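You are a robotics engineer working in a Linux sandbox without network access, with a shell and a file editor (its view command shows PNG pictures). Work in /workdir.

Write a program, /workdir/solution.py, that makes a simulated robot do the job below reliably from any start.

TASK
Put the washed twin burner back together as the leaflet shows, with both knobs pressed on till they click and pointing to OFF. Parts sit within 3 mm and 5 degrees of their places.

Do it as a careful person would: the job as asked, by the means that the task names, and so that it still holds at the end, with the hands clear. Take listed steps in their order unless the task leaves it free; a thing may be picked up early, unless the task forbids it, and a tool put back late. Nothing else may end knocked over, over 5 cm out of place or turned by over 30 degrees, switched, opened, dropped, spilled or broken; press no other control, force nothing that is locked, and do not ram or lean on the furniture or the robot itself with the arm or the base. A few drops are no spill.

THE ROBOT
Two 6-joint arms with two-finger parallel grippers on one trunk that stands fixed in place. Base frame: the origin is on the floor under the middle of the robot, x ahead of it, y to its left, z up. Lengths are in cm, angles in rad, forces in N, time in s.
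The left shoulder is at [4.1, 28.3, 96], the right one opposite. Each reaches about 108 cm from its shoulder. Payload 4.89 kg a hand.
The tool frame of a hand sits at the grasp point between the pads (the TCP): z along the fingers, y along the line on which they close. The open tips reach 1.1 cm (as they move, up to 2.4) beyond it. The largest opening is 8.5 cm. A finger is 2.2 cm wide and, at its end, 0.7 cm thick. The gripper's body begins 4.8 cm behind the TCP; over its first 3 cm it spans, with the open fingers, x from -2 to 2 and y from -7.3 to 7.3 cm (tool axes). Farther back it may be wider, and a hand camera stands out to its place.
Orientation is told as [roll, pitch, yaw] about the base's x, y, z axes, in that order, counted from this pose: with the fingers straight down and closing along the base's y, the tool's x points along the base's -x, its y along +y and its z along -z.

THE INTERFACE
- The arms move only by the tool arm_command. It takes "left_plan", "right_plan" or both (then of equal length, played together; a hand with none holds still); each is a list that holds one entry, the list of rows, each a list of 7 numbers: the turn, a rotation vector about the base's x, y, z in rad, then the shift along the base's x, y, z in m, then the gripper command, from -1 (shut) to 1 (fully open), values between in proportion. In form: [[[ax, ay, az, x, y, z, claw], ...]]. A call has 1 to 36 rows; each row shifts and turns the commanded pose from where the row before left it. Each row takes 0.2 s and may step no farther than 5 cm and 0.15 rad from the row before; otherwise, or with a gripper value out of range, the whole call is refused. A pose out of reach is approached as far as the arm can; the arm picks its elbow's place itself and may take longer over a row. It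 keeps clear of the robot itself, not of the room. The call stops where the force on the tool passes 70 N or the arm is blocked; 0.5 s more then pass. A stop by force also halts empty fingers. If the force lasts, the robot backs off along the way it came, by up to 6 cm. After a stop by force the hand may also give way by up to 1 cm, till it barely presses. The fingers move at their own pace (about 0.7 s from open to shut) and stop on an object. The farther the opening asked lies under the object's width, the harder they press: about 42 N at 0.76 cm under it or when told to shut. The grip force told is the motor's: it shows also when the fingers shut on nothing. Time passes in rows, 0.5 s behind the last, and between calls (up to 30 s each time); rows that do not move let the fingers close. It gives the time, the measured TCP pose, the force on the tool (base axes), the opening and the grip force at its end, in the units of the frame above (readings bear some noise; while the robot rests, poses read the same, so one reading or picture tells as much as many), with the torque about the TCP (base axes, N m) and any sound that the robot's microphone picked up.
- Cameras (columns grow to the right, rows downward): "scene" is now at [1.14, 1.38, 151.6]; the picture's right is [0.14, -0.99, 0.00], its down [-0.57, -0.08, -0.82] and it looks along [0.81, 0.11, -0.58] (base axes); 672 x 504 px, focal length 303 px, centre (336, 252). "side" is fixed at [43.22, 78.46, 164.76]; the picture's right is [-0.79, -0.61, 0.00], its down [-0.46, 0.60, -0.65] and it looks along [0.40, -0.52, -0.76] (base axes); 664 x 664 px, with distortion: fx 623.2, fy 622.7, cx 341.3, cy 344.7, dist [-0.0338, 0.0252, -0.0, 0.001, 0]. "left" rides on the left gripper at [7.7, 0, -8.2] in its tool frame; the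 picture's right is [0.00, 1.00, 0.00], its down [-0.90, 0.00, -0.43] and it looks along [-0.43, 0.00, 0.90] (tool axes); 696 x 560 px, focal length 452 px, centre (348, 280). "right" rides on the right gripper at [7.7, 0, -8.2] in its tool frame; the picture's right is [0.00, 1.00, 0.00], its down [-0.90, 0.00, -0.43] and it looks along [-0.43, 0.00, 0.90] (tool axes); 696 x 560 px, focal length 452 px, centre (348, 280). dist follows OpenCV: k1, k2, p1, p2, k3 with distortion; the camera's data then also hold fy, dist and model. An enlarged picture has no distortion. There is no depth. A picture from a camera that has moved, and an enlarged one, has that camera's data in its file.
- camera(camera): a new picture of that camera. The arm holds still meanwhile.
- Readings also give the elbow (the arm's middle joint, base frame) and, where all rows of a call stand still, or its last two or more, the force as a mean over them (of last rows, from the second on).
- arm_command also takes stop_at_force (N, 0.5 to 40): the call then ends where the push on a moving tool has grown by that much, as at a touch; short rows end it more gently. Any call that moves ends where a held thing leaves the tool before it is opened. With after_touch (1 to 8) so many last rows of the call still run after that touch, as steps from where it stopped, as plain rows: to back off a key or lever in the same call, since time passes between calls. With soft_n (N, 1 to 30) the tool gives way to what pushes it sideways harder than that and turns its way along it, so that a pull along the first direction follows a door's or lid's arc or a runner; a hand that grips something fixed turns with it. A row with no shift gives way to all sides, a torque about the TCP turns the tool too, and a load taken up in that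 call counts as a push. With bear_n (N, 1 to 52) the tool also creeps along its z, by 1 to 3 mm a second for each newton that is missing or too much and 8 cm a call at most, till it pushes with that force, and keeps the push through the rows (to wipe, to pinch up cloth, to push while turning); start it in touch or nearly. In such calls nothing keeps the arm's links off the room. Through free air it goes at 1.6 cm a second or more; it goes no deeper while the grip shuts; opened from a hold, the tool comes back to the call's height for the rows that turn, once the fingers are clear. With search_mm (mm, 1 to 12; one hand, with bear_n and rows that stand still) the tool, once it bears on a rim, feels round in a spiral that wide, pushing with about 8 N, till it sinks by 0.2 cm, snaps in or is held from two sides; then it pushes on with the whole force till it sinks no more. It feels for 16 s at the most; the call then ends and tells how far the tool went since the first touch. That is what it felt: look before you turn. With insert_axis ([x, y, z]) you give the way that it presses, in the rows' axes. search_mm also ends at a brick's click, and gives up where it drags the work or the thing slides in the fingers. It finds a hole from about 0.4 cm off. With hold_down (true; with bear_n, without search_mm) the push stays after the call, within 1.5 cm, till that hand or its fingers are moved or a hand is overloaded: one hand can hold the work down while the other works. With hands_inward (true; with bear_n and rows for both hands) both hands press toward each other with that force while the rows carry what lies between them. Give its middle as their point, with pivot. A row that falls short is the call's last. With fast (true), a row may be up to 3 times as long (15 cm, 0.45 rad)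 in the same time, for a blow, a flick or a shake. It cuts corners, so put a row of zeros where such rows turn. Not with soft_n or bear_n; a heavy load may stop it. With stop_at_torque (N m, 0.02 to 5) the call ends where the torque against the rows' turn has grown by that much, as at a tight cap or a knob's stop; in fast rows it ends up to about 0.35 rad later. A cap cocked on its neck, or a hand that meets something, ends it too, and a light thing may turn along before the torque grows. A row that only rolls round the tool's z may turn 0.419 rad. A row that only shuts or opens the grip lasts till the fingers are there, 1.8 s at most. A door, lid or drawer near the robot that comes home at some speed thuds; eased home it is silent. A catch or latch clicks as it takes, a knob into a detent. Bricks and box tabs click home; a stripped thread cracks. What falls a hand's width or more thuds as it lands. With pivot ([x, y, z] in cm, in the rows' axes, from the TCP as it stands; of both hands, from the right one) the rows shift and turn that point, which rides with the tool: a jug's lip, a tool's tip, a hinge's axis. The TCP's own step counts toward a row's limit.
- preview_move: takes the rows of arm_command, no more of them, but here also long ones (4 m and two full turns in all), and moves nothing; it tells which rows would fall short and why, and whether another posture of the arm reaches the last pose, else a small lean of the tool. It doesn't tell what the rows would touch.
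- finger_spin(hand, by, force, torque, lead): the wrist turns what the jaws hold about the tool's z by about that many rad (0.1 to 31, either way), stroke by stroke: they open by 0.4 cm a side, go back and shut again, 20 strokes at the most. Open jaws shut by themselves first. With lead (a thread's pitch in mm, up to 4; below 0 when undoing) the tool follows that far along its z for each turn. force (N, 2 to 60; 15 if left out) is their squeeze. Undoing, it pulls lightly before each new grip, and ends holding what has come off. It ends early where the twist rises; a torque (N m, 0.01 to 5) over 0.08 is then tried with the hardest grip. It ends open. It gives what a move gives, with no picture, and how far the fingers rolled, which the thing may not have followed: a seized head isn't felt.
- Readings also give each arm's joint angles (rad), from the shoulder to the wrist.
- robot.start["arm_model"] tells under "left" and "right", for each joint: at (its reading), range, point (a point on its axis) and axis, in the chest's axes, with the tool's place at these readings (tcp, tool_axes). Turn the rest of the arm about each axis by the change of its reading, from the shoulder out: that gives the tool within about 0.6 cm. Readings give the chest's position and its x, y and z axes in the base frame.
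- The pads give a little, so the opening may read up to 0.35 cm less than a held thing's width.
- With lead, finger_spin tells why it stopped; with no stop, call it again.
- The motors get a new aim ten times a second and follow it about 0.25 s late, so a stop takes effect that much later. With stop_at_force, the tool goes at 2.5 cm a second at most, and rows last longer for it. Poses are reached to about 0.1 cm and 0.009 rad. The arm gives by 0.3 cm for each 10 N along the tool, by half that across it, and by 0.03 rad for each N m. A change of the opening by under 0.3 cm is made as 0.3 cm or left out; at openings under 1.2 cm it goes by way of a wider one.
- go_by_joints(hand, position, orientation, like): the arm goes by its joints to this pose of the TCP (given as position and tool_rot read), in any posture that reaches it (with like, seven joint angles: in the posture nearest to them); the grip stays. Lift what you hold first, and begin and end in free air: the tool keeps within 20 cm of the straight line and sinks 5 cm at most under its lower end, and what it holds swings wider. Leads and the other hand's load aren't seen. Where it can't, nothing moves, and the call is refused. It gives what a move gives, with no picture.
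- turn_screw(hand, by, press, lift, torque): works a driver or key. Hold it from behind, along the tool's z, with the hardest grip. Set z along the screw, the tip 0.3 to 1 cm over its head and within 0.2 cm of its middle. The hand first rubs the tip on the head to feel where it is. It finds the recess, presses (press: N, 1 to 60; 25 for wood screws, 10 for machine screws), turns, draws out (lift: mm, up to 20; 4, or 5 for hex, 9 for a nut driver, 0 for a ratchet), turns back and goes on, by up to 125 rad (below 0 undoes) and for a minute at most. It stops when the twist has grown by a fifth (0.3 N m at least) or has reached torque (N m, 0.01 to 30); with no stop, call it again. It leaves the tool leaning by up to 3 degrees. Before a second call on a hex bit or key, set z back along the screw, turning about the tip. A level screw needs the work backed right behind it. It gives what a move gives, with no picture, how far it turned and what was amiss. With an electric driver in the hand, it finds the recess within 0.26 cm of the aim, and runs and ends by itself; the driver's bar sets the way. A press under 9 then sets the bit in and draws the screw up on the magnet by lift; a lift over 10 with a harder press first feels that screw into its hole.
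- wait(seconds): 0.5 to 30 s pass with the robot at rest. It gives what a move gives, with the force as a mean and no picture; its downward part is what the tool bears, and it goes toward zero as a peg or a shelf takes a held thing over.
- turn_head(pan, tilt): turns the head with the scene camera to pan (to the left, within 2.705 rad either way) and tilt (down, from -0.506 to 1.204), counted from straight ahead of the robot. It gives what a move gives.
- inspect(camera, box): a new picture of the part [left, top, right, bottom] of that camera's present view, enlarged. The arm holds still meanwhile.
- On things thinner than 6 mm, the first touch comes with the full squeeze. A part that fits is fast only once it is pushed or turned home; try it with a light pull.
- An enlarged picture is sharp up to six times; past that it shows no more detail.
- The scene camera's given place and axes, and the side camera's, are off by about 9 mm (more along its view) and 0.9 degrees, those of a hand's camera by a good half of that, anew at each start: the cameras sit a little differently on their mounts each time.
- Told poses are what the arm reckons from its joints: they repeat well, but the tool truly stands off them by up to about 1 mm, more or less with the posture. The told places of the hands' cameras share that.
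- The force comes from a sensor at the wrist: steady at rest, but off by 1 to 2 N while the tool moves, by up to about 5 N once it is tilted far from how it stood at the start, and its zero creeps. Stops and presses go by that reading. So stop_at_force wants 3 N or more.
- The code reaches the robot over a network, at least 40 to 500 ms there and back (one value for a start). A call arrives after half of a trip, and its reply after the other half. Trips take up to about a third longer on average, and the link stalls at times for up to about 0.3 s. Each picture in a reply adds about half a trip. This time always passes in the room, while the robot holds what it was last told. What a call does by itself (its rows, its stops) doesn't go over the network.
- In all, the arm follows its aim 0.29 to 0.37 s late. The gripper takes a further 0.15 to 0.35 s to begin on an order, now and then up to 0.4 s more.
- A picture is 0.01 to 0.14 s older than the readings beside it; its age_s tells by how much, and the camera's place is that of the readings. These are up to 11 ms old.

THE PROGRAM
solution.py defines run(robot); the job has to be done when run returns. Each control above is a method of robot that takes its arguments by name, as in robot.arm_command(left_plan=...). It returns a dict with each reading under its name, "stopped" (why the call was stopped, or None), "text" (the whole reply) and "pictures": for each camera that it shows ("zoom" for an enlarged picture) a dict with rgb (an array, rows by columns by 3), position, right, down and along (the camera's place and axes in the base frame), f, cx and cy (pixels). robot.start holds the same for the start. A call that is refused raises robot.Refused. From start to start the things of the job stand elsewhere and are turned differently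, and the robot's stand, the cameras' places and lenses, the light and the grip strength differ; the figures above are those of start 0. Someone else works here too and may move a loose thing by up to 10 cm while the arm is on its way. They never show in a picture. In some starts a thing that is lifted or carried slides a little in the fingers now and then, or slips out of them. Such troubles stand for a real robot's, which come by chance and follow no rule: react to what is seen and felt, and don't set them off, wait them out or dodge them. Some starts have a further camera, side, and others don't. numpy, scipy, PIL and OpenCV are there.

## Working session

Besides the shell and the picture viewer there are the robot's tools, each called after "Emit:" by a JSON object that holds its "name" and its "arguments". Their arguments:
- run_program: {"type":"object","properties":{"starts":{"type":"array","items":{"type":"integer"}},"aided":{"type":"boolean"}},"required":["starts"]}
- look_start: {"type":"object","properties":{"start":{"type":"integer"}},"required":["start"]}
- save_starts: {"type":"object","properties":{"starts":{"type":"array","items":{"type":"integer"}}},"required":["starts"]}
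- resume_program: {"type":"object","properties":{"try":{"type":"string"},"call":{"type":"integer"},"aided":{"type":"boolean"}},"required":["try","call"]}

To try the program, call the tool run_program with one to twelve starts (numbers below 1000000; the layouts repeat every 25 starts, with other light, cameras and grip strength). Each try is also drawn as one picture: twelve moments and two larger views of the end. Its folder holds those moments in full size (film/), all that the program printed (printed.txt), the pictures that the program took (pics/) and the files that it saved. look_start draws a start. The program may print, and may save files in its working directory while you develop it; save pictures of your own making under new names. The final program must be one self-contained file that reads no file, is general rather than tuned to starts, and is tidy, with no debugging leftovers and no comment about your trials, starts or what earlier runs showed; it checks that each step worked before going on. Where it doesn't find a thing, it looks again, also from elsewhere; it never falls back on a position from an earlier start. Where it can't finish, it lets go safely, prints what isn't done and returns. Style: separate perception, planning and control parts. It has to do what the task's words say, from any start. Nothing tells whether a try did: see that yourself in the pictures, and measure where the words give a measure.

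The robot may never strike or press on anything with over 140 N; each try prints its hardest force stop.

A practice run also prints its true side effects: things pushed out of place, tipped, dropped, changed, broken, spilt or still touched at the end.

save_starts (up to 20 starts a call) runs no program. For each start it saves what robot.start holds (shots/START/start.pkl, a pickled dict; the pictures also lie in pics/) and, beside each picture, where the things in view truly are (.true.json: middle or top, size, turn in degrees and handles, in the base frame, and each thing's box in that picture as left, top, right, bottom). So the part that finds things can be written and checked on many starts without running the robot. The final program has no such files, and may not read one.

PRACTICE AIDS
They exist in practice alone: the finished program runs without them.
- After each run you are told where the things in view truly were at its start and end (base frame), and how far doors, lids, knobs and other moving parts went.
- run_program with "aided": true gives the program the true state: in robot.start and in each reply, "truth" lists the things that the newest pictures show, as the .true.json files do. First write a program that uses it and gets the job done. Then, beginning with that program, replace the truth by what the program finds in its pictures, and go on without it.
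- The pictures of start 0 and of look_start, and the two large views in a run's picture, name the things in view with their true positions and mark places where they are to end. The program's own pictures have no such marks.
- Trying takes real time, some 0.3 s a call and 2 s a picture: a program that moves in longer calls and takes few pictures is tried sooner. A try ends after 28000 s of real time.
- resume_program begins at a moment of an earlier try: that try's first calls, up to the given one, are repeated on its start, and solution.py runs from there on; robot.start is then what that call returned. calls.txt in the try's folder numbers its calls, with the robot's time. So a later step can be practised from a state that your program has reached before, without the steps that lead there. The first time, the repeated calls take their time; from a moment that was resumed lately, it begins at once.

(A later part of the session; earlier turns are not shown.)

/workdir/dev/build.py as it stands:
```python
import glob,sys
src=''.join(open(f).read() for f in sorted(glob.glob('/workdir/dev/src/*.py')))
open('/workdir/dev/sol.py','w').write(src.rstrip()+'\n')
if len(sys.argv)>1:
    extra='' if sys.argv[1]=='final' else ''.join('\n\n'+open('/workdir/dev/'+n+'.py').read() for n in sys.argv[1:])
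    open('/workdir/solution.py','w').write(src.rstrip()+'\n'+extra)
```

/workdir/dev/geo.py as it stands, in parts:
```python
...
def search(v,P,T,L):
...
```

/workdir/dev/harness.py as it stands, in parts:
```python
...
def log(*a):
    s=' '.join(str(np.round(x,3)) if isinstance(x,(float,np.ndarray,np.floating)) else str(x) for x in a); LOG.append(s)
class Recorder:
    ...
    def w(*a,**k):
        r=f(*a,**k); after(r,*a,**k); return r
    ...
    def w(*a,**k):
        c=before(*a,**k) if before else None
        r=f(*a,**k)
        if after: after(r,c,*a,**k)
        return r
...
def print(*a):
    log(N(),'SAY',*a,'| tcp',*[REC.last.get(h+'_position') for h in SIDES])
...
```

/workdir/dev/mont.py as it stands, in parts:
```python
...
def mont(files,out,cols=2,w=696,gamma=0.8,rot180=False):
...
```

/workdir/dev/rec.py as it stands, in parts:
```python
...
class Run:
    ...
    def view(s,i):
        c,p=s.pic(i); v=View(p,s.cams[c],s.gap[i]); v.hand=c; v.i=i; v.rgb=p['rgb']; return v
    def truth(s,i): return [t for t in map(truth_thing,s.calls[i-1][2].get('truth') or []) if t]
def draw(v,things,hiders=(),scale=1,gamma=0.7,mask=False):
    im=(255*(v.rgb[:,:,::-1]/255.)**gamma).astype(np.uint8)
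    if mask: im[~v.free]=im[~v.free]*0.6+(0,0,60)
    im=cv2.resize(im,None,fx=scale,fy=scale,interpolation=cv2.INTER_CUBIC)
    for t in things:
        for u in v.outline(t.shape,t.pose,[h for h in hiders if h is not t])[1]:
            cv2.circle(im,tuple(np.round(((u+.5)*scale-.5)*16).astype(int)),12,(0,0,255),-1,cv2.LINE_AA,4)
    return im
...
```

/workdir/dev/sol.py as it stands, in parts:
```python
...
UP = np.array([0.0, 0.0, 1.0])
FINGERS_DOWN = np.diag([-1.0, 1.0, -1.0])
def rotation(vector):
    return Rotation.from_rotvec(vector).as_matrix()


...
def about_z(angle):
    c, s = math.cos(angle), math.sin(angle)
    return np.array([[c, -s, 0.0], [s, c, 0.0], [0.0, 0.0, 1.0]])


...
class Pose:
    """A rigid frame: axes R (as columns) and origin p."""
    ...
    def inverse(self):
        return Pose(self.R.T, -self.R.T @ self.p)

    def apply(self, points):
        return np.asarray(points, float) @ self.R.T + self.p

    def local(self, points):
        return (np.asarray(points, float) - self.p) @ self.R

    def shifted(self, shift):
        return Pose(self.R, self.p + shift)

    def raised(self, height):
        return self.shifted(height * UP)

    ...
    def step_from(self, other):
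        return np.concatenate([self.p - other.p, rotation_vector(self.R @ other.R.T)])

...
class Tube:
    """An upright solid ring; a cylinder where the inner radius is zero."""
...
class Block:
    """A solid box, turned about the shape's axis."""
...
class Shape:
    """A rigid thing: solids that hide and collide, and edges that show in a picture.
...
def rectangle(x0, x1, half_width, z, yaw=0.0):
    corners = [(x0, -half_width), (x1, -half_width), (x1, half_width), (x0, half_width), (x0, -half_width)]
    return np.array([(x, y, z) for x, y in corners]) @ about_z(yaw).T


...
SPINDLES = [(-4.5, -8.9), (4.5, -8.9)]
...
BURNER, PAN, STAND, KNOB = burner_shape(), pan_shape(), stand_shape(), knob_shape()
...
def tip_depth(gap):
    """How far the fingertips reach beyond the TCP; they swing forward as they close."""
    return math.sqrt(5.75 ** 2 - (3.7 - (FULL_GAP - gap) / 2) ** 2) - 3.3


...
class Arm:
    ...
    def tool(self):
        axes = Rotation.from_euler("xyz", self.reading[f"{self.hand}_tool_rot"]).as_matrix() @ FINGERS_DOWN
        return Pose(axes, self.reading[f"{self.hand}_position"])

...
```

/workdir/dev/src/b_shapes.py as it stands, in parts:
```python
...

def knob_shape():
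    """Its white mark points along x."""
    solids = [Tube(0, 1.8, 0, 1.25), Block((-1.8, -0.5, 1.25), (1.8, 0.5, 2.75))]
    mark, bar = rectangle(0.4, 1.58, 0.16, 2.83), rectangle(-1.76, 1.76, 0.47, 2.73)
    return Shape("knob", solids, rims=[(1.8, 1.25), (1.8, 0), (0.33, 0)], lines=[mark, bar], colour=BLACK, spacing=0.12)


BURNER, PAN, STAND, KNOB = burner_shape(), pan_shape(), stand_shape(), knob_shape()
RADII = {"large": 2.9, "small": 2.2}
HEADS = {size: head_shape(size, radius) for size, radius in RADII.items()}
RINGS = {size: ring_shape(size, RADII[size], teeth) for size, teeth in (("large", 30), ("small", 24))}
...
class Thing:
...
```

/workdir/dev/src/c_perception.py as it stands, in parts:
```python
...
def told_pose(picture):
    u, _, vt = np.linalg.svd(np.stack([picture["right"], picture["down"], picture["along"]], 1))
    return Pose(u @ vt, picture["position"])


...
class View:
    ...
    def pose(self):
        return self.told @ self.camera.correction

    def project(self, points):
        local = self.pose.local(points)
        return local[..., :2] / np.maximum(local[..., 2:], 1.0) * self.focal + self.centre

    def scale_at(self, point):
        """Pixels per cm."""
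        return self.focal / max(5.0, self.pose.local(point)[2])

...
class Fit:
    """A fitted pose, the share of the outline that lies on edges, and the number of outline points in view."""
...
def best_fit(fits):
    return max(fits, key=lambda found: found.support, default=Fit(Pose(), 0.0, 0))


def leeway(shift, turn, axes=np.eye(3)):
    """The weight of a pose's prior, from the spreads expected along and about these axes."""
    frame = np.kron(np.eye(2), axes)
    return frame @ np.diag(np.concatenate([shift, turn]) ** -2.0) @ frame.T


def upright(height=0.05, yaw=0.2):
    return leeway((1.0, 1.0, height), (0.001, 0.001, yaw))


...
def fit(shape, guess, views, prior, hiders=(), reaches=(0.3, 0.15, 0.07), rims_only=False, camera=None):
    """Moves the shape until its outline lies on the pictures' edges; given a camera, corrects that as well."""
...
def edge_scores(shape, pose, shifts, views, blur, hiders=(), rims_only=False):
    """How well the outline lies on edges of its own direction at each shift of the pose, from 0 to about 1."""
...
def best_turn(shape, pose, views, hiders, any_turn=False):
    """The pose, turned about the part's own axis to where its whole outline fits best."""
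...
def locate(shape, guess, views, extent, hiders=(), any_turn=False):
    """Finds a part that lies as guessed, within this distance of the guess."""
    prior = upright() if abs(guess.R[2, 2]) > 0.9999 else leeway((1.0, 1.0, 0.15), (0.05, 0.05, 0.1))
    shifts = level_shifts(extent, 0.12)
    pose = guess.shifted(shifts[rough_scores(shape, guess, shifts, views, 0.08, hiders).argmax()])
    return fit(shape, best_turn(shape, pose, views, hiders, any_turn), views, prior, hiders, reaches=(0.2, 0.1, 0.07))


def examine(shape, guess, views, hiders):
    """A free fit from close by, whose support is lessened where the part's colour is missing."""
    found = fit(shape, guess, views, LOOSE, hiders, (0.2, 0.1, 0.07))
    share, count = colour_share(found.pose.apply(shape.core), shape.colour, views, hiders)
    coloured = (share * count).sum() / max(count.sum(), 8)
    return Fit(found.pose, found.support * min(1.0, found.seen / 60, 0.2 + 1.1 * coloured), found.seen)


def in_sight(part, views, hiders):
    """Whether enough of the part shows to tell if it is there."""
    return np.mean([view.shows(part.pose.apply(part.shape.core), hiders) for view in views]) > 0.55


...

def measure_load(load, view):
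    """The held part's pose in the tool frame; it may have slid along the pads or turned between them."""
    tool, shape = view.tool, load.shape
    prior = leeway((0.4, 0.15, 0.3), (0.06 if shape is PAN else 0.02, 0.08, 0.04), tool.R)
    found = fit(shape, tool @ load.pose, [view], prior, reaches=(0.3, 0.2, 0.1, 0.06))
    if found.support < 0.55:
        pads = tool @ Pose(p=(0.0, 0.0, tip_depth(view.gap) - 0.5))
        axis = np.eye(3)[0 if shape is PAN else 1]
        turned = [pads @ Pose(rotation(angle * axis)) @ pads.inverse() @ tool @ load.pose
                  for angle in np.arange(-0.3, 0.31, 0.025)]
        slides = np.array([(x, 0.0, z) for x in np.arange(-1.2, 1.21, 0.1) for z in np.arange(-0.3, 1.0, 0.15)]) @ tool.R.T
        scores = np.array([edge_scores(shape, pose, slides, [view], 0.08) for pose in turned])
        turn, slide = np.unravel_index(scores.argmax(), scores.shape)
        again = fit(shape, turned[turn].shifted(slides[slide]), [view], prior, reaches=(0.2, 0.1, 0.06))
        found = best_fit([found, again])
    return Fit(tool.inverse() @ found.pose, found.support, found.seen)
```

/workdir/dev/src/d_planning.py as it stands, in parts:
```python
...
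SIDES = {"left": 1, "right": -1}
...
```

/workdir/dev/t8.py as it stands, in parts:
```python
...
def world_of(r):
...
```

```bash
cd /workdir/dev; cat > picks.py <<'E'
from t8 import *
import re
def pick_cases(name):
    """per transfer: close picture, tool after the grip, load pictures"""
    r=Run(name); L=open(r.d+'/log.txt').read().split('\n'); out=[]; bias={}
    for h,l in zip(SIDES,[l for l in L if ' calib ' in l]): bias[h]=float(re.search(r'err \[(.*?)\]',l)[1].split()[2])
    for l in L:
        k=re.search(r'#(\d+) PICK (.*?) (left|right) tilt (\S+)',l); m=re.search(r'#(\d+) load d',l)
        if k: c=dict(run=r,n=int(k[1]),name=k[2],hand=k[3],tilt=float(k[4]),loads=[],bias=bias[k[3]]); out.append(c)
        if m: c['loads'].append(int(m[1]))
    for c in out:
        if not c['loads']: continue
        c['close']=[i for i in sorted(r.file) if i<c['loads'][0]][-1]
        rep=r.calls[c['close']][2]; h=c['hand']
        c['tool']=Pose(Rotation.from_euler('xyz',rep[h+'_tool_rot']).as_matrix()@FINGERS_DOWN,rep[h+'_position'])
        c['truth']=min([t for t in r.truth(c['close']) if t.shape.name==c['name']],key=lambda t:np.linalg.norm(t.pose.p-c['tool'].p))
        if c['truth'].tilt<=1: yield c
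def truth_at(c,i,v): return min([t for t in c['run'].truth(i) if t.shape.name==c['name']],key=lambda t:np.linalg.norm(t.pose.p-v.tool.p))
RUNS=['011_start%d'%s for s in (3,4,5,6,7,8,10,11,12,13)]
E
cat > t22.py <<'E'
from picks import *
def rounded(x,y,r,z):
    pts=[]
    for cx,cy,a0 in ((x-r,y-r,0),(r-x,y-r,1),(r-x,r-y,2),(x-r,r-y,3)):
        pts+=[(cx+r*math.cos(a),cy+r*math.sin(a),z) for a in (a0+np.linspace(0,1,3))*math.pi/2]
    return np.array(pts+pts[:1])
def knob(z=2.5,x=1.8,y=0.5,r=0.25,mark=(0.4,1.58,0.16,2.83),top=1.25,bar=True):
    solids = [Tube(0, 1.8, 0, top), Block((-x, -y, top), (x, y, z)), Block((0.2-x, 0.2-y, z), (x-0.2, y-0.2, 2.75))]
    return Shape("knob", solids, rims=[(1.8, top), (1.8, 0), (0.33, 0)], lines=[rectangle(*mark)]+[rounded(x,y,r,z)]*bar, colour=BLACK, spacing=0.12)
if __name__=='__main__':
    cases=[c for n in RUNS for c in pick_cases(n) if c['name']=='knob']
    data=[]
    for c in cases:
        v=c['run'].view(c['close']); data.append((v,c['truth'].pose.raised(c['bias']),c['tilt']))
    print(len(data))
    def score(K):
        f=[fit(K,p,[v],upright(0.02),reaches=(0.2,0.1,0.07,0.04)) for v,p,_ in data]
        g=[fit(K,a.pose,[v],leeway((0.4,0.4,0.4),(0.02,0.08,0.04),v.tool.R),reaches=(0.07,0.05)) for (v,p,_),a in zip(data,f)]
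        dz=np.array([b.pose.p[2]-a.pose.p[2] for a,b in zip(f,g)])
        return 'sup %.3f free dz %.3f +- %.3f lean %.3f'%(np.mean([a.support for a in f]),dz.mean(),dz.std(),np.mean([b.pose.lean for b in g]))
    print('old',score(KNOB)); print('nobar',score(knob(bar=False)))
    for kw in [{},dict(z=2.4),dict(z=2.6),dict(x=1.75),dict(x=1.85),dict(y=0.47),dict(y=0.53),dict(r=0.35),dict(top=1.2),dict(top=1.3),dict(mark=(0.4,1.6,0.16,2.78)),dict(mark=(0.4,1.6,0.175,2.8))]: print(kw,score(knob(**kw)))
E
python3 t22.py
```

```text
24
old sup 0.878 free dz 0.030 +- 0.028 lean 0.010
nobar sup 0.963 free dz 0.033 +- 0.031 lean 0.006
{} sup 0.966 free dz 0.021 +- 0.030 lean 0.006
{'z': 2.4} sup 0.947 free dz 0.028 +- 0.030 lean 0.007
{'z': 2.6} sup 0.951 free dz 0.013 +- 0.038 lean 0.006
{'x': 1.75} sup 0.932 free dz 0.032 +- 0.033 lean 0.007
{'x': 1.85} sup 0.921 free dz 0.025 +- 0.027 lean 0.008
{'y': 0.47} sup 0.961 free dz 0.040 +- 0.031 lean 0.005
{'y': 0.53} sup 0.897 free dz 0.019 +- 0.039 lean 0.008
{'r': 0.35} sup 0.959 free dz 0.033 +- 0.029 lean 0.006
{'top': 1.2} sup 0.965 free dz 0.052 +- 0.041 lean 0.007
{'top': 1.3} sup 0.964 free dz -0.006 +- 0.020 lean 0.008
{'mark': (0.4, 1.6, 0.16, 2.78)} sup 0.965 free dz 0.024 +- 0.032 lean 0.008
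{'mark': (0.4, 1.6, 0.175, 2.8)} sup 0.965 free dz 0.020 +- 0.032 lean 0.007
```

```bash
cd /workdir/dev; cp -r src src_v3; python3 - <<'E'
import re
p='src/b_shapes.py'; s=open(p).read()
old=s[s.index('def knob_shape():'):s.index('BURNER, PAN, STAND, KNOB =')]
new='''def knob_shape():
    """Its white mark points along x. The edges of its bar are rounded."""
    solids = [Tube(0, 1.8, 0, 1.3), Block((-1.8, -0.49, 1.3), (1.8, 0.49, 2.5)), Block((-1.6, -0.3, 2.5), (1.6, 0.3, 2.75))]
    corners = [(1.55, 0.24, 2.5), (-1.55, 0.24, 2.5), (-1.55, -0.24, 2.5), (1.55, -0.24, 2.5)]
    bar = [corner + about_z((k + i / 2) * math.pi / 2) @ (0.25, 0, 0) for k, corner in enumerate(corners) for i in range(3)]
    return Shape("knob", solids, rims=[(1.8, 1.3), (1.8, 0), (0.33, 0)], lines=[rectangle(0.4, 1.6, 0.17, 2.8), bar + bar[:1]],
                 colour=BLACK, spacing=0.12)


'''
open(p,'w').write(s.replace(old,new))
E
python3 build.py; cat > t23.py <<'E'
from picks import *
from multiprocessing import Pool
def one(n):
    out=[]
    for c in pick_cases(n):
        r=c['run']; shape=c['truth'].shape
        if shape in (PAN,STAND): continue
        v=r.view(c['close']); close=locate(shape,c['truth'].pose.raised(c['bias']),[v],0.6,[],any_turn=not shape.keyed)
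        load=c['tool'].inverse()@close.pose
        for i in c['loads']:
            v=r.view(i); t=truth_at(c,i,v); g=v.tool@load
            still=fit(shape,g,[v],leeway((0.05,0.15,0.03),(0.01,0.01,0.03),v.tool.R),reaches=(0.2,0.1,0.06))
            free=measure_load(Thing(shape,load),v)
            a=(v.tool.inverse()@still.pose).step_from(load); b=free.pose.step_from(load)
            out.append((n[9:],i,shape.name.replace('burner ','').replace('flame ',''),c['tilt'],t.tilt,round(close.support,2),round(still.support,2),round(free.support,2),a,b))
    return out
if __name__=='__main__':
    R=sum(Pool(2).map(one,RUNS),[]); pickle.dump(R,open('/tmp/loads.pkl','wb'))
E
time python3 t23.py; python3 - <<'E'
import pickle,numpy as np
np.set_printoptions(precision=2,suppress=True,linewidth=160)
R=pickle.load(open('/tmp/loads.pkl','rb'))
for nm in sorted({r[2] for r in R}):
    S=[r for r in R if r[2]==nm and r[4]<=2]; A=np.array([r[8] for r in S]); B=np.array([r[9] for r in S])
    print(nm,len(S),'sup still %.2f min %.2f free %.2f'%(np.mean([r[6] for r in S]),min(r[6] for r in S),np.mean([r[7] for r in S])),'still',A.mean(0)[:3],A.std(0)[:3],'free',B.mean(0)[[0,2,4]],B.std(0)[[0,2,4]])
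for r in R:
    if r[7]-r[6]>0.05 or r[4]>2 or np.linalg.norm((r[9]-r[8])[:3])>0.22: print(*r[:8],r[8][[0,1,2,4]],r[9][[0,1,2,4]])
E
```

```text
multiprocessing.pool.RemoteTraceback: 
"""
Traceback (most recent call last):
  File "/workdir/dev/t23.py", line 8, in one
    v=r.view(c['close']); close=locate(shape,c['truth'].pose.raised(c['bias']),[v],0.6,[],any_turn=not shape.keyed)
                                ~~~~~~^^^^^^^^^^^^^^^^^^^^^^^^^^^^^^^^^^^^^^^^^^^^^^^^^^^^^^^^^^^^^^^^^^^^^^^^^^^^^
  File "/workdir/dev/sol.py", line 686, in locate
    pose = guess.shifted(shifts[rough_scores(shape, guess, shifts, views, 0.08, hiders).argmax()])
                                ~~~~~~~~~~~~^^^^^^^^^^^^^^^^^^^^^^^^^^^^^^^^^^^^^^^^^^^
  File "/workdir/dev/sol.py", line 677, in rough_scores
    share, count = colour_share(pose.apply(shape.core) + shifts[:, None], shape.colour, views, [])
                   ~~~~~~~~~~~~^^^^^^^^^^^^^^^^^^^^^^^^^^^^^^^^^^^^^^^^^^^^^^^^^^^^^^^^^^^^^^^^^^^
  File "/workdir/dev/sol.py", line 743, in colour_share
    hits[shown] += view.sample(view.colours, view.project(points[shown])) == colour
                               ^^^^^^^^^^^^
  File "/workdir/dev/sol.py", line 536, in colours
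    tints, green = self.tints(), (self.camera.tabletop - self.camera.steel)[:2]
                                  ~~~~~~~~~~~~~~~~~~~~~^~~~~~~~~~~~~~~~~~~
TypeError: unsupported operand type(s) for -: 'NoneType' and 'NoneType'
"""

The above exception was the direct cause of the following exception:

Traceback (most recent call last):
  File "/workdir/dev/t23.py", line 18, in <module>
    R=sum(Pool(2).map(one,RUNS),[]); pickle.dump(R,open('/tmp/loads.pkl','wb'))
          ~~~~~~~~~~~^^^^^^^^^^
TypeError: unsupported operand type(s) for -: 'NoneType' and 'NoneType'

real	0m0.869s
user	0m1.108s
sys	0m0.156s
Traceback (most recent call last):
  File "<stdin>", line 3, in <module>
FileNotFoundError: [Errno 2] No such file or directory: '/tmp/loads.pkl'
```

```bash
cd /workdir/dev; sed -i 's/    r=Run(name); L=open/    r=Run(name); r.world=world_of(r)[0]; L=open/' picks.py; cat > t24.py <<'E'
import pickle,numpy as np
np.set_printoptions(precision=2,suppress=True,linewidth=160)
R=pickle.load(open('/tmp/loads.pkl','rb'))
for nm in sorted({r[2] for r in R}):
    S=[r for r in R if r[2]==nm and r[4]<=2]; A=np.array([r[8] for r in S]); B=np.array([r[9] for r in S])
    print(nm,len(S),'sup still %.2f min %.2f free %.2f'%(np.mean([r[6] for r in S]),min(r[6] for r in S),np.mean([r[7] for r in S])),'still',A.mean(0)[:3],A.std(0)[:3],'free',B.mean(0)[[0,2,4]],B.std(0)[[0,2,4]])
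for r in R:
    if r[7]-r[6]>0.05 or r[4]>2 or np.linalg.norm((r[9]-r[8])[:3])>0.22: print(*r[:8],r[8][[0,1,2,4]],r[9][[0,1,2,4]])
E
time python3 t23.py 2>&1 | tail -5; python3 t24.py
```

```text
knob 47 sup still 0.93 min 0.55 free 0.93 still [-0.03 -0.02 -0.  ] [0.06 0.05 0.02] free [-0.05  0.02  0.  ] [0.08 0.04 0.01]
large cap 21 sup still 0.91 min 0.51 free 0.94 still [ 0.03  0.   -0.01] [0.05 0.07 0.02] free [ 0.04 -0.06 -0.02] [0.07 0.04 0.02]
large head 20 sup still 0.94 min 0.88 free 0.94 still [-0.01  0.   -0.01] [0.05 0.06 0.02] free [-0.02 -0.02 -0.  ] [0.05 0.02 0.01]
large ring 19 sup still 0.93 min 0.40 free 0.95 still [-0.    0.01 -0.01] [0.07 0.07 0.03] free [-0.03  0.01 -0.01] [0.11 0.12 0.03]
small cap 19 sup still 0.75 min 0.29 free 0.87 still [ 0.01  0.02 -0.  ] [0.05 0.04 0.01] free [ 0.03 -0.06 -0.02] [0.06 0.05 0.03]
small head 20 sup still 0.91 min 0.79 free 0.93 still [-0.01  0.02 -0.01] [0.05 0.07 0.02] free [ 0.   -0.04 -0.  ] [0.05 0.05 0.  ]
small ring 20 sup still 0.93 min 0.57 free 0.94 still [-0.02 -0.02 -0.02] [0.06 0.07 0.02] free [-0.01 -0.04 -0.01] [0.08 0.07 0.01]
3 192 large cap 0.45 0 0.95 0.76 0.97 [ 0.09  0.07  0.   -0.  ] [ 0.15  0.08 -0.13 -0.01]
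3 209 small cap 0.52 1 1.0 0.85 0.9 [ 0.1  -0.01  0.02 -0.  ] [ 0.14 -0.01 -0.01 -0.01]
3 211 small cap 0.52 1 1.0 0.63 0.91 [ 0.07 -0.02  0.02 -0.  ] [ 0.16 -0.02 -0.05 -0.  ]
5 104 small head 0.45 0 0.9 0.79 0.93 [-0.1  -0.01 -0.05  0.01] [-0.07 -0.01 -0.15 -0.  ]
5 120 large ring 0.45 1 0.95 0.4 0.55 [-0.02  0.04 -0.    0.  ] [-0.18 -0.02  0.31  0.1 ]
5 173 large cap 0.45 1 1.0 0.51 0.89 [-0.05 -0.04 -0.01  0.  ] [-0.08 -0.07 -0.09 -0.02]
5 190 small cap 0.52 1 1.0 0.71 0.93 [-0.03  0.07 -0.02  0.  ] [ 0.04  0.09 -0.14  0.  ]
6 168 small cap 0.3 0 0.86 0.56 0.8 [ 0.05  0.01  0.02 -0.  ] [ 0.13  0.01 -0.05 -0.01]
6 170 small cap 0.3 1 0.86 0.51 0.67 [ 0.07  0.02  0.01 -0.  ] [ 0.02  0.01 -0.05 -0.14]
7 146 small ring 0.52 0 0.97 0.57 0.75 [-0.01  0.02 -0.   -0.  ] [-0.07  0.15  0.06 -0.02]
7 148 small ring 0.52 2 0.97 0.59 0.58 [-0.01 -0.   -0.    0.  ] [-0.2   0.01  0.22 -0.02]
8 164 large cap 0.45 3 0.89 0.73 0.93 [ 0.02  0.03  0.   -0.  ] [ 0.01  0.03 -0.06 -0.04]
10 98 small head 0.6 0 0.95 0.88 0.96 [-0.09  0.04 -0.05  0.01] [-0.1   0.03 -0.09 -0.01]
10 156 large cap 0.45 2 0.99 0.74 0.99 [-0.01  0.04 -0.02 -0.  ] [-0.01  0.03 -0.08 -0.03]
10 174 small cap 0.76 0 1.0 0.4 0.88 [-0.08 -0.02 -0.02  0.  ] [-0.08 -0.04 -0.13  0.01]
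10 176 small cap 0.76 1 1.0 0.29 0.67 [-0.    0.04 -0.    0.  ] [-0.06 -0.04 -0.13  0.01]
10 231 knob 0.45 0 0.98 0.88 0.94 [-0.11 -0.04 -0.02  0.01] [-0.21 -0.07  0.04  0.  ]
10 339 knob 0.38 0 0.98 0.55 0.77 [ 0.02 -0.03 -0.   -0.  ] [-0.12  0.02 -0.13 -0.05]
10 341 knob 0.38 5 0.98 0.87 0.86 [-0.12  0.03 -0.04  0.01] [-0.13  0.04 -0.04  0.01]
11 171 small cap 0.6 0 1.0 0.76 0.85 [-0.03  0.07 -0.02  0.  ] [ 0.03  0.09 -0.1  -0.  ]
11 173 small cap 0.6 2 1.0 0.67 0.78 [-0.03  0.07 -0.02  0.  ] [ 0.03  0.08 -0.12 -0.  ]
12 165 small cap 0.45 0 0.93 0.82 0.88 [ 0.02 -0.02 -0.   -0.  ] [ 0.01 -0.02 -0.03 -0.05]
12 167 small cap 0.45 3 0.93 0.72 0.82 [ 0.   -0.01 -0.   -0.  ] [-0.02 -0.02 -0.02 -0.05]
13 146 large ring 0.45 6 0.99 0.71 0.98 [ 0.07  0.01  0.03 -0.01] [-0.36  0.    0.42 -0.09]
13 148 large ring 0.45 1 0.99 0.71 0.98 [ 0.07  0.01  0.03 -0.01] [-0.36  0.    0.41 -0.09]
13 207 small cap 0.45 1 0.92 0.92 0.98 [ 0.    0.02 -0.01 -0.  ] [-0.01  0.02 -0.03 -0.05]
real	0m17.425s
user	0m28.722s
sys	0m0.625s
```

```bash
cd /workdir/dev; cat > t25.py <<'E'
from picks import *
ims=[]
for a in sys.argv[1:]:
    n,i=a.split(':'); i=int(i); c=[c for c in pick_cases('011_start'+n) if i in c['loads']][0]; r=c['run']; shape=c['truth'].shape
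    v=r.view(c['close']); close=locate(shape,c['truth'].pose.raised(c['bias']),[v],0.6,[],any_turn=not shape.keyed)
    load=c['tool'].inverse()@close.pose; v=r.view(i); f=measure_load(Thing(shape,load),v); t=Thing(shape,v.tool@f.pose)
    print(a,round(f.support,2),f.pose.step_from(load),v.gap)
    u=v.project(t.middle).astype(int); R=int(v.scale_at(t.middle)*t.shape.radius*1.45)
    im=draw(v,[t],scale=2,gamma=0.55); ims.append(cv2.resize(im[max(0,2*(u[1]-R)):2*(u[1]+R),2*(u[0]-R):2*(u[0]+R)],(480,480),interpolation=cv2.INTER_AREA))
mont(ims,'/workdir/view/m.png',3,480,1.0)
E
python3 t25.py 10:339 7:146 7:148 5:120 10:176 6:170
```

```text
10:339 0.77 [-0.12  0.02 -0.13 -0.01 -0.05 -0.01] 3.47
7:146 0.75 [-0.07  0.15  0.06 -0.   -0.02 -0.02] 4.41
7:148 0.58 [-0.2   0.01  0.22  0.   -0.02 -0.01] 4.41
5:120 0.55 [-0.18 -0.02  0.31  0.01  0.1   0.01] 5.73
10:176 0.67 [-0.06 -0.04 -0.13 -0.    0.01 -0.  ] 4.4
6:170 0.67 [ 0.02  0.01 -0.05  0.   -0.14  0.  ] 4.36
```

View /workdir/view/m.png

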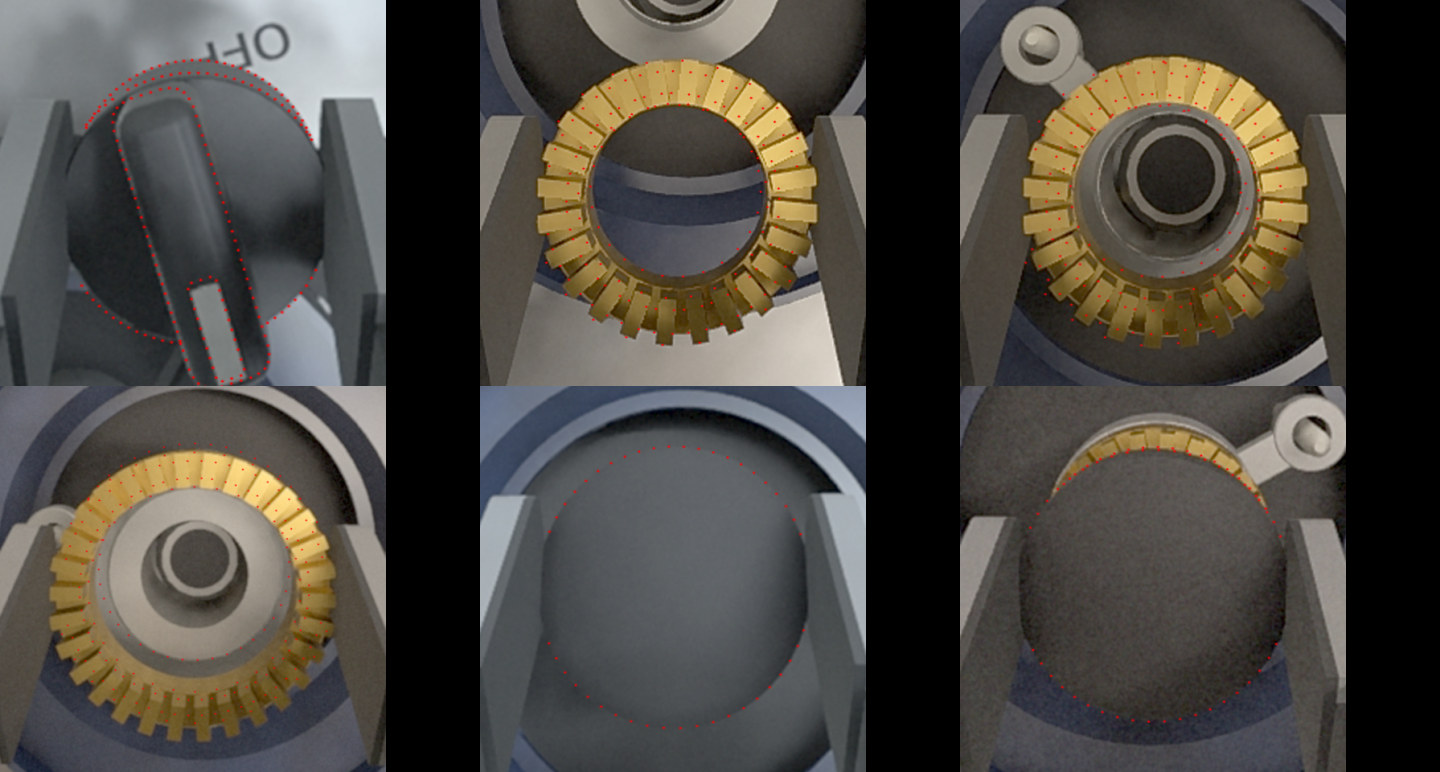

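```bash
cd /workdir/dev; python3 - <<'E'
p='src/c_perception.py'; s=open(p).read()
old=s[s.index('def measure_load(load, view):'):]
new='''def measure_load(load, view):
    """The held part's pose in the tool frame; it may have slid along the pads or turned between them."""
    tool, shape, held = view.tool, load.shape, view.tool @ load.pose
    prior = leeway((0.4, 0.15, 0.3), (0.06 if shape is PAN else 0.02, 0.06, 0.04), tool.R)

    def refined(guess):
        return fit(shape, best_turn(shape, guess, [view], []), [view], prior, reaches=(0.12, 0.08, 0.06))

    fits = [refined(held), fit(shape, held, [view], prior, reaches=(0.3, 0.2, 0.1, 0.06))]
    if best_fit(fits).support < 0.85:
        pads = tool @ Pose(p=(0.0, 0.0, tip_depth(view.gap) - 0.5))
        axis = np.eye(3)[0 if shape is PAN else 1]
        turned = [pads @ Pose(rotation(angle * axis)) @ pads.inverse() @ held for angle in np.arange(-0.3, 0.31, 0.025)]
        slides = np.array([(x, 0.0, z) for x in np.arange(-1.2, 1.21, 0.1) for z in np.arange(-0.3, 1.0, 0.15)]) @ tool.R.T
        scores = np.array([edge_scores(shape, pose, slides, [view], 0.08, rims_only=not shape.keyed) for pose in turned])
        fits += [refined(turned[i].shifted(slides[scores[i].argmax()])) for i in np.argsort(-scores.max(1))[:4]]

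    def merit(found):
        change = found.pose.step_from(held)
        return found.support - 0.1 * min(1.0, np.linalg.norm(change[:3]) + 8.0 * np.linalg.norm(change[3:] @ held.R[:, :2]))

    found = max(fits, key=merit)
    return Fit(tool.inverse() @ found.pose, found.support, found.seen)
'''
open(p,'w').write(s.replace(old,new))
E
python3 build.py; cat > t23.py <<'E'
from picks import *
from multiprocessing import Pool
def one(n):
    out=[]
    for c in pick_cases(n):
        r=c['run']; shape=c['truth'].shape
        v=r.view(c['close']); close=locate(shape,c['truth'].pose.raised(c['bias']),[v],0.6,[],any_turn=not shape.keyed)
        load=first=c['tool'].inverse()@close.pose
        for i in c['loads']:
            v=r.view(i); t=truth_at(c,i,v); t0=time.time()
            free=measure_load(Thing(shape,load),v); load=free.pose
            out.append((n[9:],i,shape.name.replace('burner ','').replace('flame ',''),c['tilt'],t.tilt,round(free.support,2),round(math.degrees((v.tool@load).lean),1),free.pose.step_from(first),(v.tool@load).p-t.pose.p-c['bias']*UP,time.time()-t0))
    return out
if __name__=='__main__':
    R=sum(Pool(2).map(one,RUNS),[])
    for nm in sorted({r[2] for r in R}):
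        S=[r for r in R if r[2]==nm and r[4]<=2]; A=np.array([r[7] for r in S])
        print(nm,len(S),'sup %.2f min %.2f'%(np.mean([r[5] for r in S]),min(r[5] for r in S)),A.mean(0)[[0,2,4]],A.std(0)[[0,2,4]],'lean err %.1f'%np.std([r[6]-r[4] for r in S]),'t %.1f'%max(r[9] for r in S))
    for r in R:
        if r[5]<0.75 or abs(r[6]-r[4])>2.2 or np.linalg.norm(r[8][:2])>0.25: print(*r[:7],r[7][[0,1,2,4]],r[8])
E
time python3 t23.py 2>&1 | tail -40
```

```text
drip pan 34 sup 0.79 min 0.61 [ 0.03  0.19 -0.  ] [0.12 0.13 0.01] lean err 0.6 t 0.2
knob 47 sup 0.94 min 0.77 [-0.06  0.02  0.01] [0.09 0.04 0.01] lean err 0.4 t 0.2
large cap 21 sup 0.95 min 0.83 [ 0.04 -0.05 -0.01] [0.06 0.03 0.01] lean err 0.7 t 0.1
large head 20 sup 0.94 min 0.88 [-0.02 -0.02 -0.  ] [0.05 0.02 0.01] lean err 0.2 t 0.1
large ring 19 sup 0.97 min 0.93 [-0.03 -0.01 -0.01] [0.11 0.11 0.02] lean err 0.5 t 0.0
pan stand 38 sup 0.93 min 0.70 [-0.07  0.01 -0.  ] [0.19 0.07 0.03] lean err 0.3 t 0.5
small cap 19 sup 0.86 min 0.54 [ 0.04 -0.06 -0.01] [0.07 0.05 0.01] lean err 0.8 t 0.1
small head 20 sup 0.93 min 0.84 [-0.   -0.04 -0.  ] [0.05 0.05 0.  ] lean err 0.4 t 0.2
small ring 20 sup 0.97 min 0.92 [ 0.01 -0.05 -0.01] [0.07 0.04 0.  ] lean err 0.4 t 0.0
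3 46 drip pan 0.0 2 0.7 0.6 [ 0.23  0.05  0.26 -0.  ] [-0.03 -0.1   0.21]
3 63 drip pan 0.0 0 0.72 0.2 [-0.06  0.2   0.09 -0.  ] [-0.05  0.05  0.09]
4 64 drip pan 0.0 2 0.7 1.5 [-0.21  0.08  0.29 -0.  ] [0.06 0.02 0.43]
4 66 drip pan 0.0 0 0.72 0.3 [-0.2   0.12  0.32  0.  ] [ 0.09 -0.01  0.11]
6 62 drip pan 0.0 0 0.74 0.3 [-0.02  0.05 -0.05 -0.  ] [0.02 0.01 0.06]
6 170 small cap 0.3 1 0.54 1.0 [ 0.11  0.01 -0.07 -0.02] [0.02 0.08 0.07]
6 207 pan stand -0.45 0 0.7 0.1 [ 0.04  0.03 -0.01  0.  ] [ 0.04 -0.04  0.12]
6 209 pan stand -0.45 0 0.73 0.4 [ 0.04  0.03 -0.01 -0.  ] [ 0.04 -0.03  0.12]
7 45 drip pan 0.0 2 0.73 1.1 [ 0.1   0.14  0.33 -0.01] [-0.02 -0.05  0.35]
7 61 drip pan 0.24 14 0.3 10.1 [-0.9   0.34 -0.4  -0.02] [ 0.82 -0.11  4.16]
7 63 drip pan 0.24 12 0.38 12.8 [-0.88  0.37 -0.39 -0.03] [ 0.92 -0.14  3.94]
7 213 pan stand 0.52 8 0.77 7.5 [-1.05  0.22  0.44 -0.15] [-0.11 -0.23  1.62]
8 164 large cap 0.45 3 0.95 0.6 [ 0.01  0.03 -0.06 -0.04] [-0.01 -0.06  0.17]
10 65 drip pan 0.0 3 0.65 1.6 [ 0.01 -0.16  0.29 -0.  ] [0.13 0.1  0.39]
10 176 small cap 0.76 1 0.7 0.3 [-0.06 -0.04 -0.14  0.  ] [ 0.14 -0.01  0.18]
12 60 drip pan 0.0 1 0.61 2.0 [-0.08  0.12  0.26 -0.03] [ 0.1  -0.1  -0.01]
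12 165 small cap 0.45 0 0.88 2.3 [ 0.02 -0.02 -0.04 -0.04] [0.03 0.08 0.15]
13 68 drip pan 0.0 0 0.7 1.7 [ 0.11 -0.04  0.05 -0.  ] [0.05 0.03 0.09]
real	0m31.018s
user	0m51.532s
sys	0m0.556s
```

```bash
cd /workdir/dev; ls ../runs/011_start10 | head; cat > t26.py <<'E'
from t8 import *
ims=[]
for name in sys.argv[1:]:
    r=Run(name); w,V,T=world_of(r); b=[t for t in T if t.shape is BURNER][0]
    for x,y in SPINDLES:
        p=w.burner.pose.apply((x,y,1.55)); best=None
        for i in sorted(r.file):
            rep=r.calls[i-1][2]; c,pic=list(rep['pictures'].items())[0]; cam=told_pose(pic)@r.cams[c].correction; l=cam.local(p)
            if any(t.shape is KNOB and np.linalg.norm(t.pose.p[:2]-p[:2])<2.6 for t in r.truth(i)): continue
            if l[2]>0 and abs(l[0]/l[2])<0.5 and -0.55<l[1]/l[2]<0.3 and (best is None or l[2]<best[0]): best=(l[2],i)
        v=r.view(best[1]); g=np.linspace(-1.2,1.2,240); P=w.burner.pose.apply(np.dstack(list(np.meshgrid(x+g,y-g))+[np.full((240,240),1.55)]))
        ims.append(cv2.remap(v.rgb[:,:,::-1].copy(),v.project(P).astype(np.float32),None,cv2.INTER_CUBIC))
cv2.imwrite('/workdir/view/m.png',np.vstack([np.hstack(ims[i:i+6]) for i in range(0,len(ims),6)]))
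E
python3 t26.py 011_start10 011_start5 011_start12 011_start4 011_start8 011_start13
```

```text
calls.txt
film
film.png
log.txt
pics
printed.txt
rec.pkl
solution.py
```

View /workdir/view/m.png

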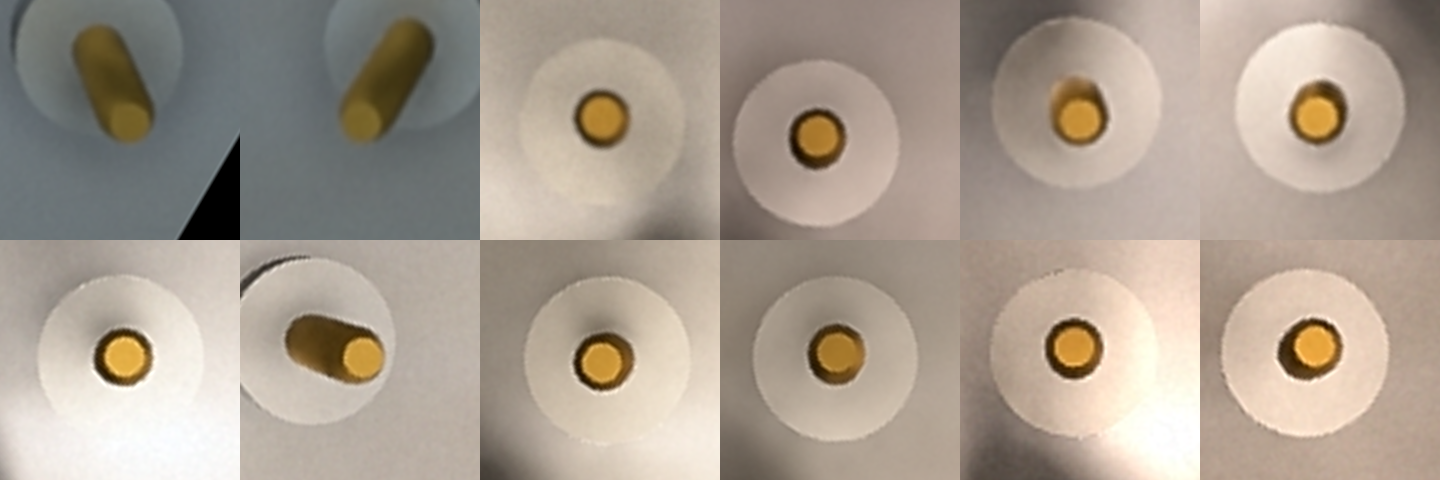

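```bash
cd /workdir/dev; cat > t27.py <<'E'
from picks import *
from multiprocessing import Pool
SEATED=leeway((0.5, 0.5, 0.2), (0.04, 0.04, 0.1))
def one(n):
    r=Run(n); w,V,T=world_of(r); L=open(r.d+'/log.txt').read().split('\n'); out=[]
    last=max(int(re.search(r'#(\d+)',l)[1]) for l in L if 'PICK' in l)
    ends=sorted({int(re.search(r'#(\d+)',l)[1]) for l in L if ' review ' in l and int(re.search(r'#(\d+)',l)[1])>last})
    bias={h:float(re.search(r'err \[(.*?)\]',l)[1].split()[2]) for h,l in zip(SIDES,[l for l in L if ' calib ' in l])}
    for e in ends[:3]:
        idx=[i for i in sorted(r.file) if i<=e][-3:]; views=[r.view(i) for i in idx]; T={}
        for i in idx:
            for t in r.truth(i): T[t.shape.name,tuple(t.pose.p.round(0))]=t
        T=list(T.values())
        for t in T: t.pose=t.pose.raised(bias[views[0].hand])
        for t in T:
            o=[x for x in T if x is not t]
            if t.shape is BURNER or not in_sight(t,views,o): continue
            g=locate(t.shape,t.pose,views,0.5,o); f=examine(t.shape,g.pose,views,o); s=fit(t.shape,g.pose,views,SEATED,o,(0.1,0.07))
            out.append((n[9:],e,t.shape.name,g.seen,round(g.support,2),round(f.support,2),round(s.support,2),round(f.pose.lean,3),round(s.pose.lean,3),g.pose.p-t.pose.p,f.pose.p-t.pose.p))
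    return out
if __name__=='__main__':
    R=sum(Pool(2).map(one,RUNS),[])
    for nm in sorted({r[2] for r in R}):
        S=[r for r in R if r[2]==nm]; print(nm,len(S),'level sup %.2f min %.2f'%(np.mean([r[4] for r in S]),min(r[4] for r in S)),'free-level max %.2f'%max(r[5]-r[4] for r in S),'lean max',max(r[7] for r in S),max(r[8] for r in S))
    for r in R:
        if r[7]>0.035 or r[4]<0.6 or r[5]-r[4]>0.08: print(*r)
E
python3 t27.py
```

```text
knob 40 level sup 0.91 min 0.81 free-level max 0.06 lean max 0.023 0.017
large burner cap 18 level sup 0.91 min 0.83 free-level max 0.05 lean max 0.035 0.024
pan stand 28 level sup 0.91 min 0.78 free-level max 0.07 lean max 0.008 0.008
small burner cap 13 level sup 0.83 min 0.53 free-level max 0.08 lean max 0.069 0.025
5 286 small burner cap 176 0.83 0.83 0.82 0.037 0.025 [0.08 0.   0.  ] [ 0.1  -0.03  0.05]
6 268 small burner cap 182 0.53 0.61 0.62 0.044 0.014 [-0.01  0.01  0.01] [0.05 0.04 0.13]
10 392 small burner cap 178 0.73 0.73 0.73 0.038 0.017 [0.13 0.07 0.  ] [0.14 0.1  0.04]
10 398 small burner cap 192 0.81 0.84 0.82 0.069 0.018 [0.13 0.08 0.  ] [0.16 0.13 0.05]
```

```bash
cd /workdir/dev; cat > t28.py <<'E'
import glob,re,sys,numpy as np,collections
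D=collections.defaultdict(list); C=collections.defaultdict(list)
for f in sorted(glob.glob('/workdir/runs/%s_start*/log.txt'%sys.argv[1])):
    cur=None; st=0
    for l in open(f):
        k=re.search(r'PICK (.*?) (left|right) tilt (\S+)',l)
        if k: cur=k[1]; st=0; info=''
        if 'settle' in l: st=1
        m=re.search(r'down left (\S+)',l)
        if m and st==1: info+=' left '+m[1]; C[cur].append(float(m[1])); st=2
        m=re.search(r'(ROUND|centre) (\[.*?\])',l)
        if m: info+=' '+m[1]+re.sub(' +',' ',m[2])
        m=re.search(r'holds (\w+) \[(.*?)\] lean (\S+) yaw (\S*)',l)
        if m and st:
            o=np.array(m[2].split(),float); st=0; D[cur].append([np.hypot(*o[:2]),o[2],float(m[3]),float(m[4] or 0)])
            if np.hypot(*o[:2])>0.15 or m[1]=='False' or 'ROUND' in info: print(f.split('/')[3][9:],cur,m[1],o,m[3],m[4],info)
for k,v in D.items(): v=np.array(v); print(k,len(v),'xy %.2f max %.2f z %.2f..%.2f lean max %.1f yaw max %.1f'%(v[:,0].mean(),v[:,0].max(),v[:,1].min(),v[:,1].max(),v[:,2].max(),abs(v[:,3]).max()),'left',np.percentile(C[k],[10,50,80,100]).round(2))
E
python3 t28.py 011
```

```text
10 large flame ring True [ 0.028 -0.18   0.134] 0.4   left 0.08 centre[-0.09 -0.04 0.02]
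10 pan stand True [-0.154 -0.039  0.014] 0.9 -0.4  left 0.06
11 small flame ring True [0.01  0.143 0.11 ] 0.3   left 0.6 ROUND[-0.05 0.04 -0.55] centre[-0.03 0.09 -0.01]
12 small flame ring True [0.069 0.049 0.119] 0.1   left 0.71 ROUND[ 0.1 -0.21 -0.6 ] centre[ 0.03 0.27 -0.02]
13 small flame ring True [0.047 0.128 0.064] 0.8   left 0.64 ROUND[-0.11 -0.21 -0.58] centre[0.08 0.22 0. ]
13 pan stand True [0.077 0.141 0.011] 1.0 0.4  left 0.01 centre[-0.06 -0.09 0. ]
24 drip pan True [0.119 0.109 0.057] 0.4   left 0.02
24 drip pan True [-0.    -0.153  0.03 ] 0.3   left -0.03
24 large burner head True [-0.041 -0.149  0.135] 0.3 -0.2  left 0.13
3 drip pan True [-0.136  0.098  0.02 ] 0.2   left -0.03
3 small burner head True [-0.045  0.153  0.049] 0.9 -0.2  left 0.1
3 small flame ring True [-0.098  0.042  0.128] 1.0   left 0.69 ROUND[ 0.25 -0.26 -0.59] centre[-0.27 0.17 0.01]
3 large burner cap True [-0.158 -0.025  0.174] 0.3   left 0.14 centre[ 0.04 -0.1 0. ]
4 small flame ring True [ 0.077  0.065 -0.132] 1.0   left 0.63 ROUND[-0.13 0. -0.68]
4 pan stand True [-0.141  0.055  0.04 ] 0.0 0.1  left 0.08
5 large burner head True [0.102 0.039 0.104] 0.4 0.4  left 1.65 ROUND[-0.08 0.16 -1.61] centre[ 0.01 -0.03 0.01]
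5 large flame ring True [ 0.087  0.174 -0.191] 1.5   left 0.05
5 small flame ring True [ 0.088 -0.035  0.084] 1.0   left 0.69 ROUND[-0.2 0.06 -0.63]
5 pan stand True [-0.138  0.095  0.024] 1.1 0.2  left 0.07 centre[ 0.01 -0.09 -0.02]
5 knob True [-0.036 -0.031 -0.041] 0.7 0.8  left 1.21 ROUND[-0.19 -0.02 -1.09]
6 large flame ring True [-0.045  0.186  0.099] 0.3   left 0.12
6 small burner cap True [ 0.128 -0.178  0.012] 0.5   left 0.39 ROUND[ 0.43 0.21 -0.29] centre[-0.08 -0.04 0.01]
7 drip pan True [ 0.05  -0.153 -0.015] 0.1   left 0.02
7 large flame ring True [-0.158  0.071  0.1  ] 0.9   left 0.1
7 small flame ring True [-0.159 -0.02   0.083] 1.1   left 0.08
8 small flame ring True [0.045 0.162 0.057] 0.5   left 0.65 ROUND[-0.39 0.13 -0.64] centre[ 0.38 -0.08 -0.01]
8 small burner cap True [0.112 0.183 0.063] 0.5   left 0.13 centre[-0.09 0. -0.03]
8 pan stand True [ 0.177 -0.035 -0.064] 0.7 -0.6  left 0.06 centre[ 0.09 0.12 -0.02]
8 pan stand True [0.188 0.081 0.02 ] 0.4 0.1  left 0.06 centre[-0.08 -0.13 -0.02]
drip pan 24 xy 0.09 max 0.17 z -0.01..0.06 lean max 0.4 yaw max 0.0 left [-0.03  0.01  0.06  0.44]
large burner head 12 xy 0.11 max 0.15 z 0.05..0.14 lean max 0.4 yaw max 0.5 left [0.04 0.08 0.11 1.65]
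small burner head 10 xy 0.10 max 0.16 z 0.03..0.10 lean max 0.9 yaw max 0.2 left [0.04 0.08 0.09 0.1 ]
large flame ring 10 xy 0.15 max 0.19 z -0.19..0.14 lean max 1.5 yaw max 0.0 left [0.08 0.1  0.12 0.13]
small flame ring 10 xy 0.11 max 0.17 z -0.13..0.16 lean max 1.1 yaw max 0.0 left [0.12 0.64 0.69 0.71]
large burner cap 10 xy 0.11 max 0.16 z 0.04..0.24 lean max 0.6 yaw max 0.0 left [0.08 0.11 0.17 0.36]
small burner cap 10 xy 0.10 max 0.22 z -0.00..0.17 lean max 0.5 yaw max 0.0 left [0.13 0.15 0.17 0.39]
pan stand 20 xy 0.11 max 0.20 z -0.08..0.05 lean max 1.1 yaw max 0.6 left [0.03 0.06 0.07 0.18]
knob 20 xy 0.03 max 0.06 z -0.08..0.07 lean max 1.2 yaw max 3.6 left [0.14 0.48 1.04 1.21]
```

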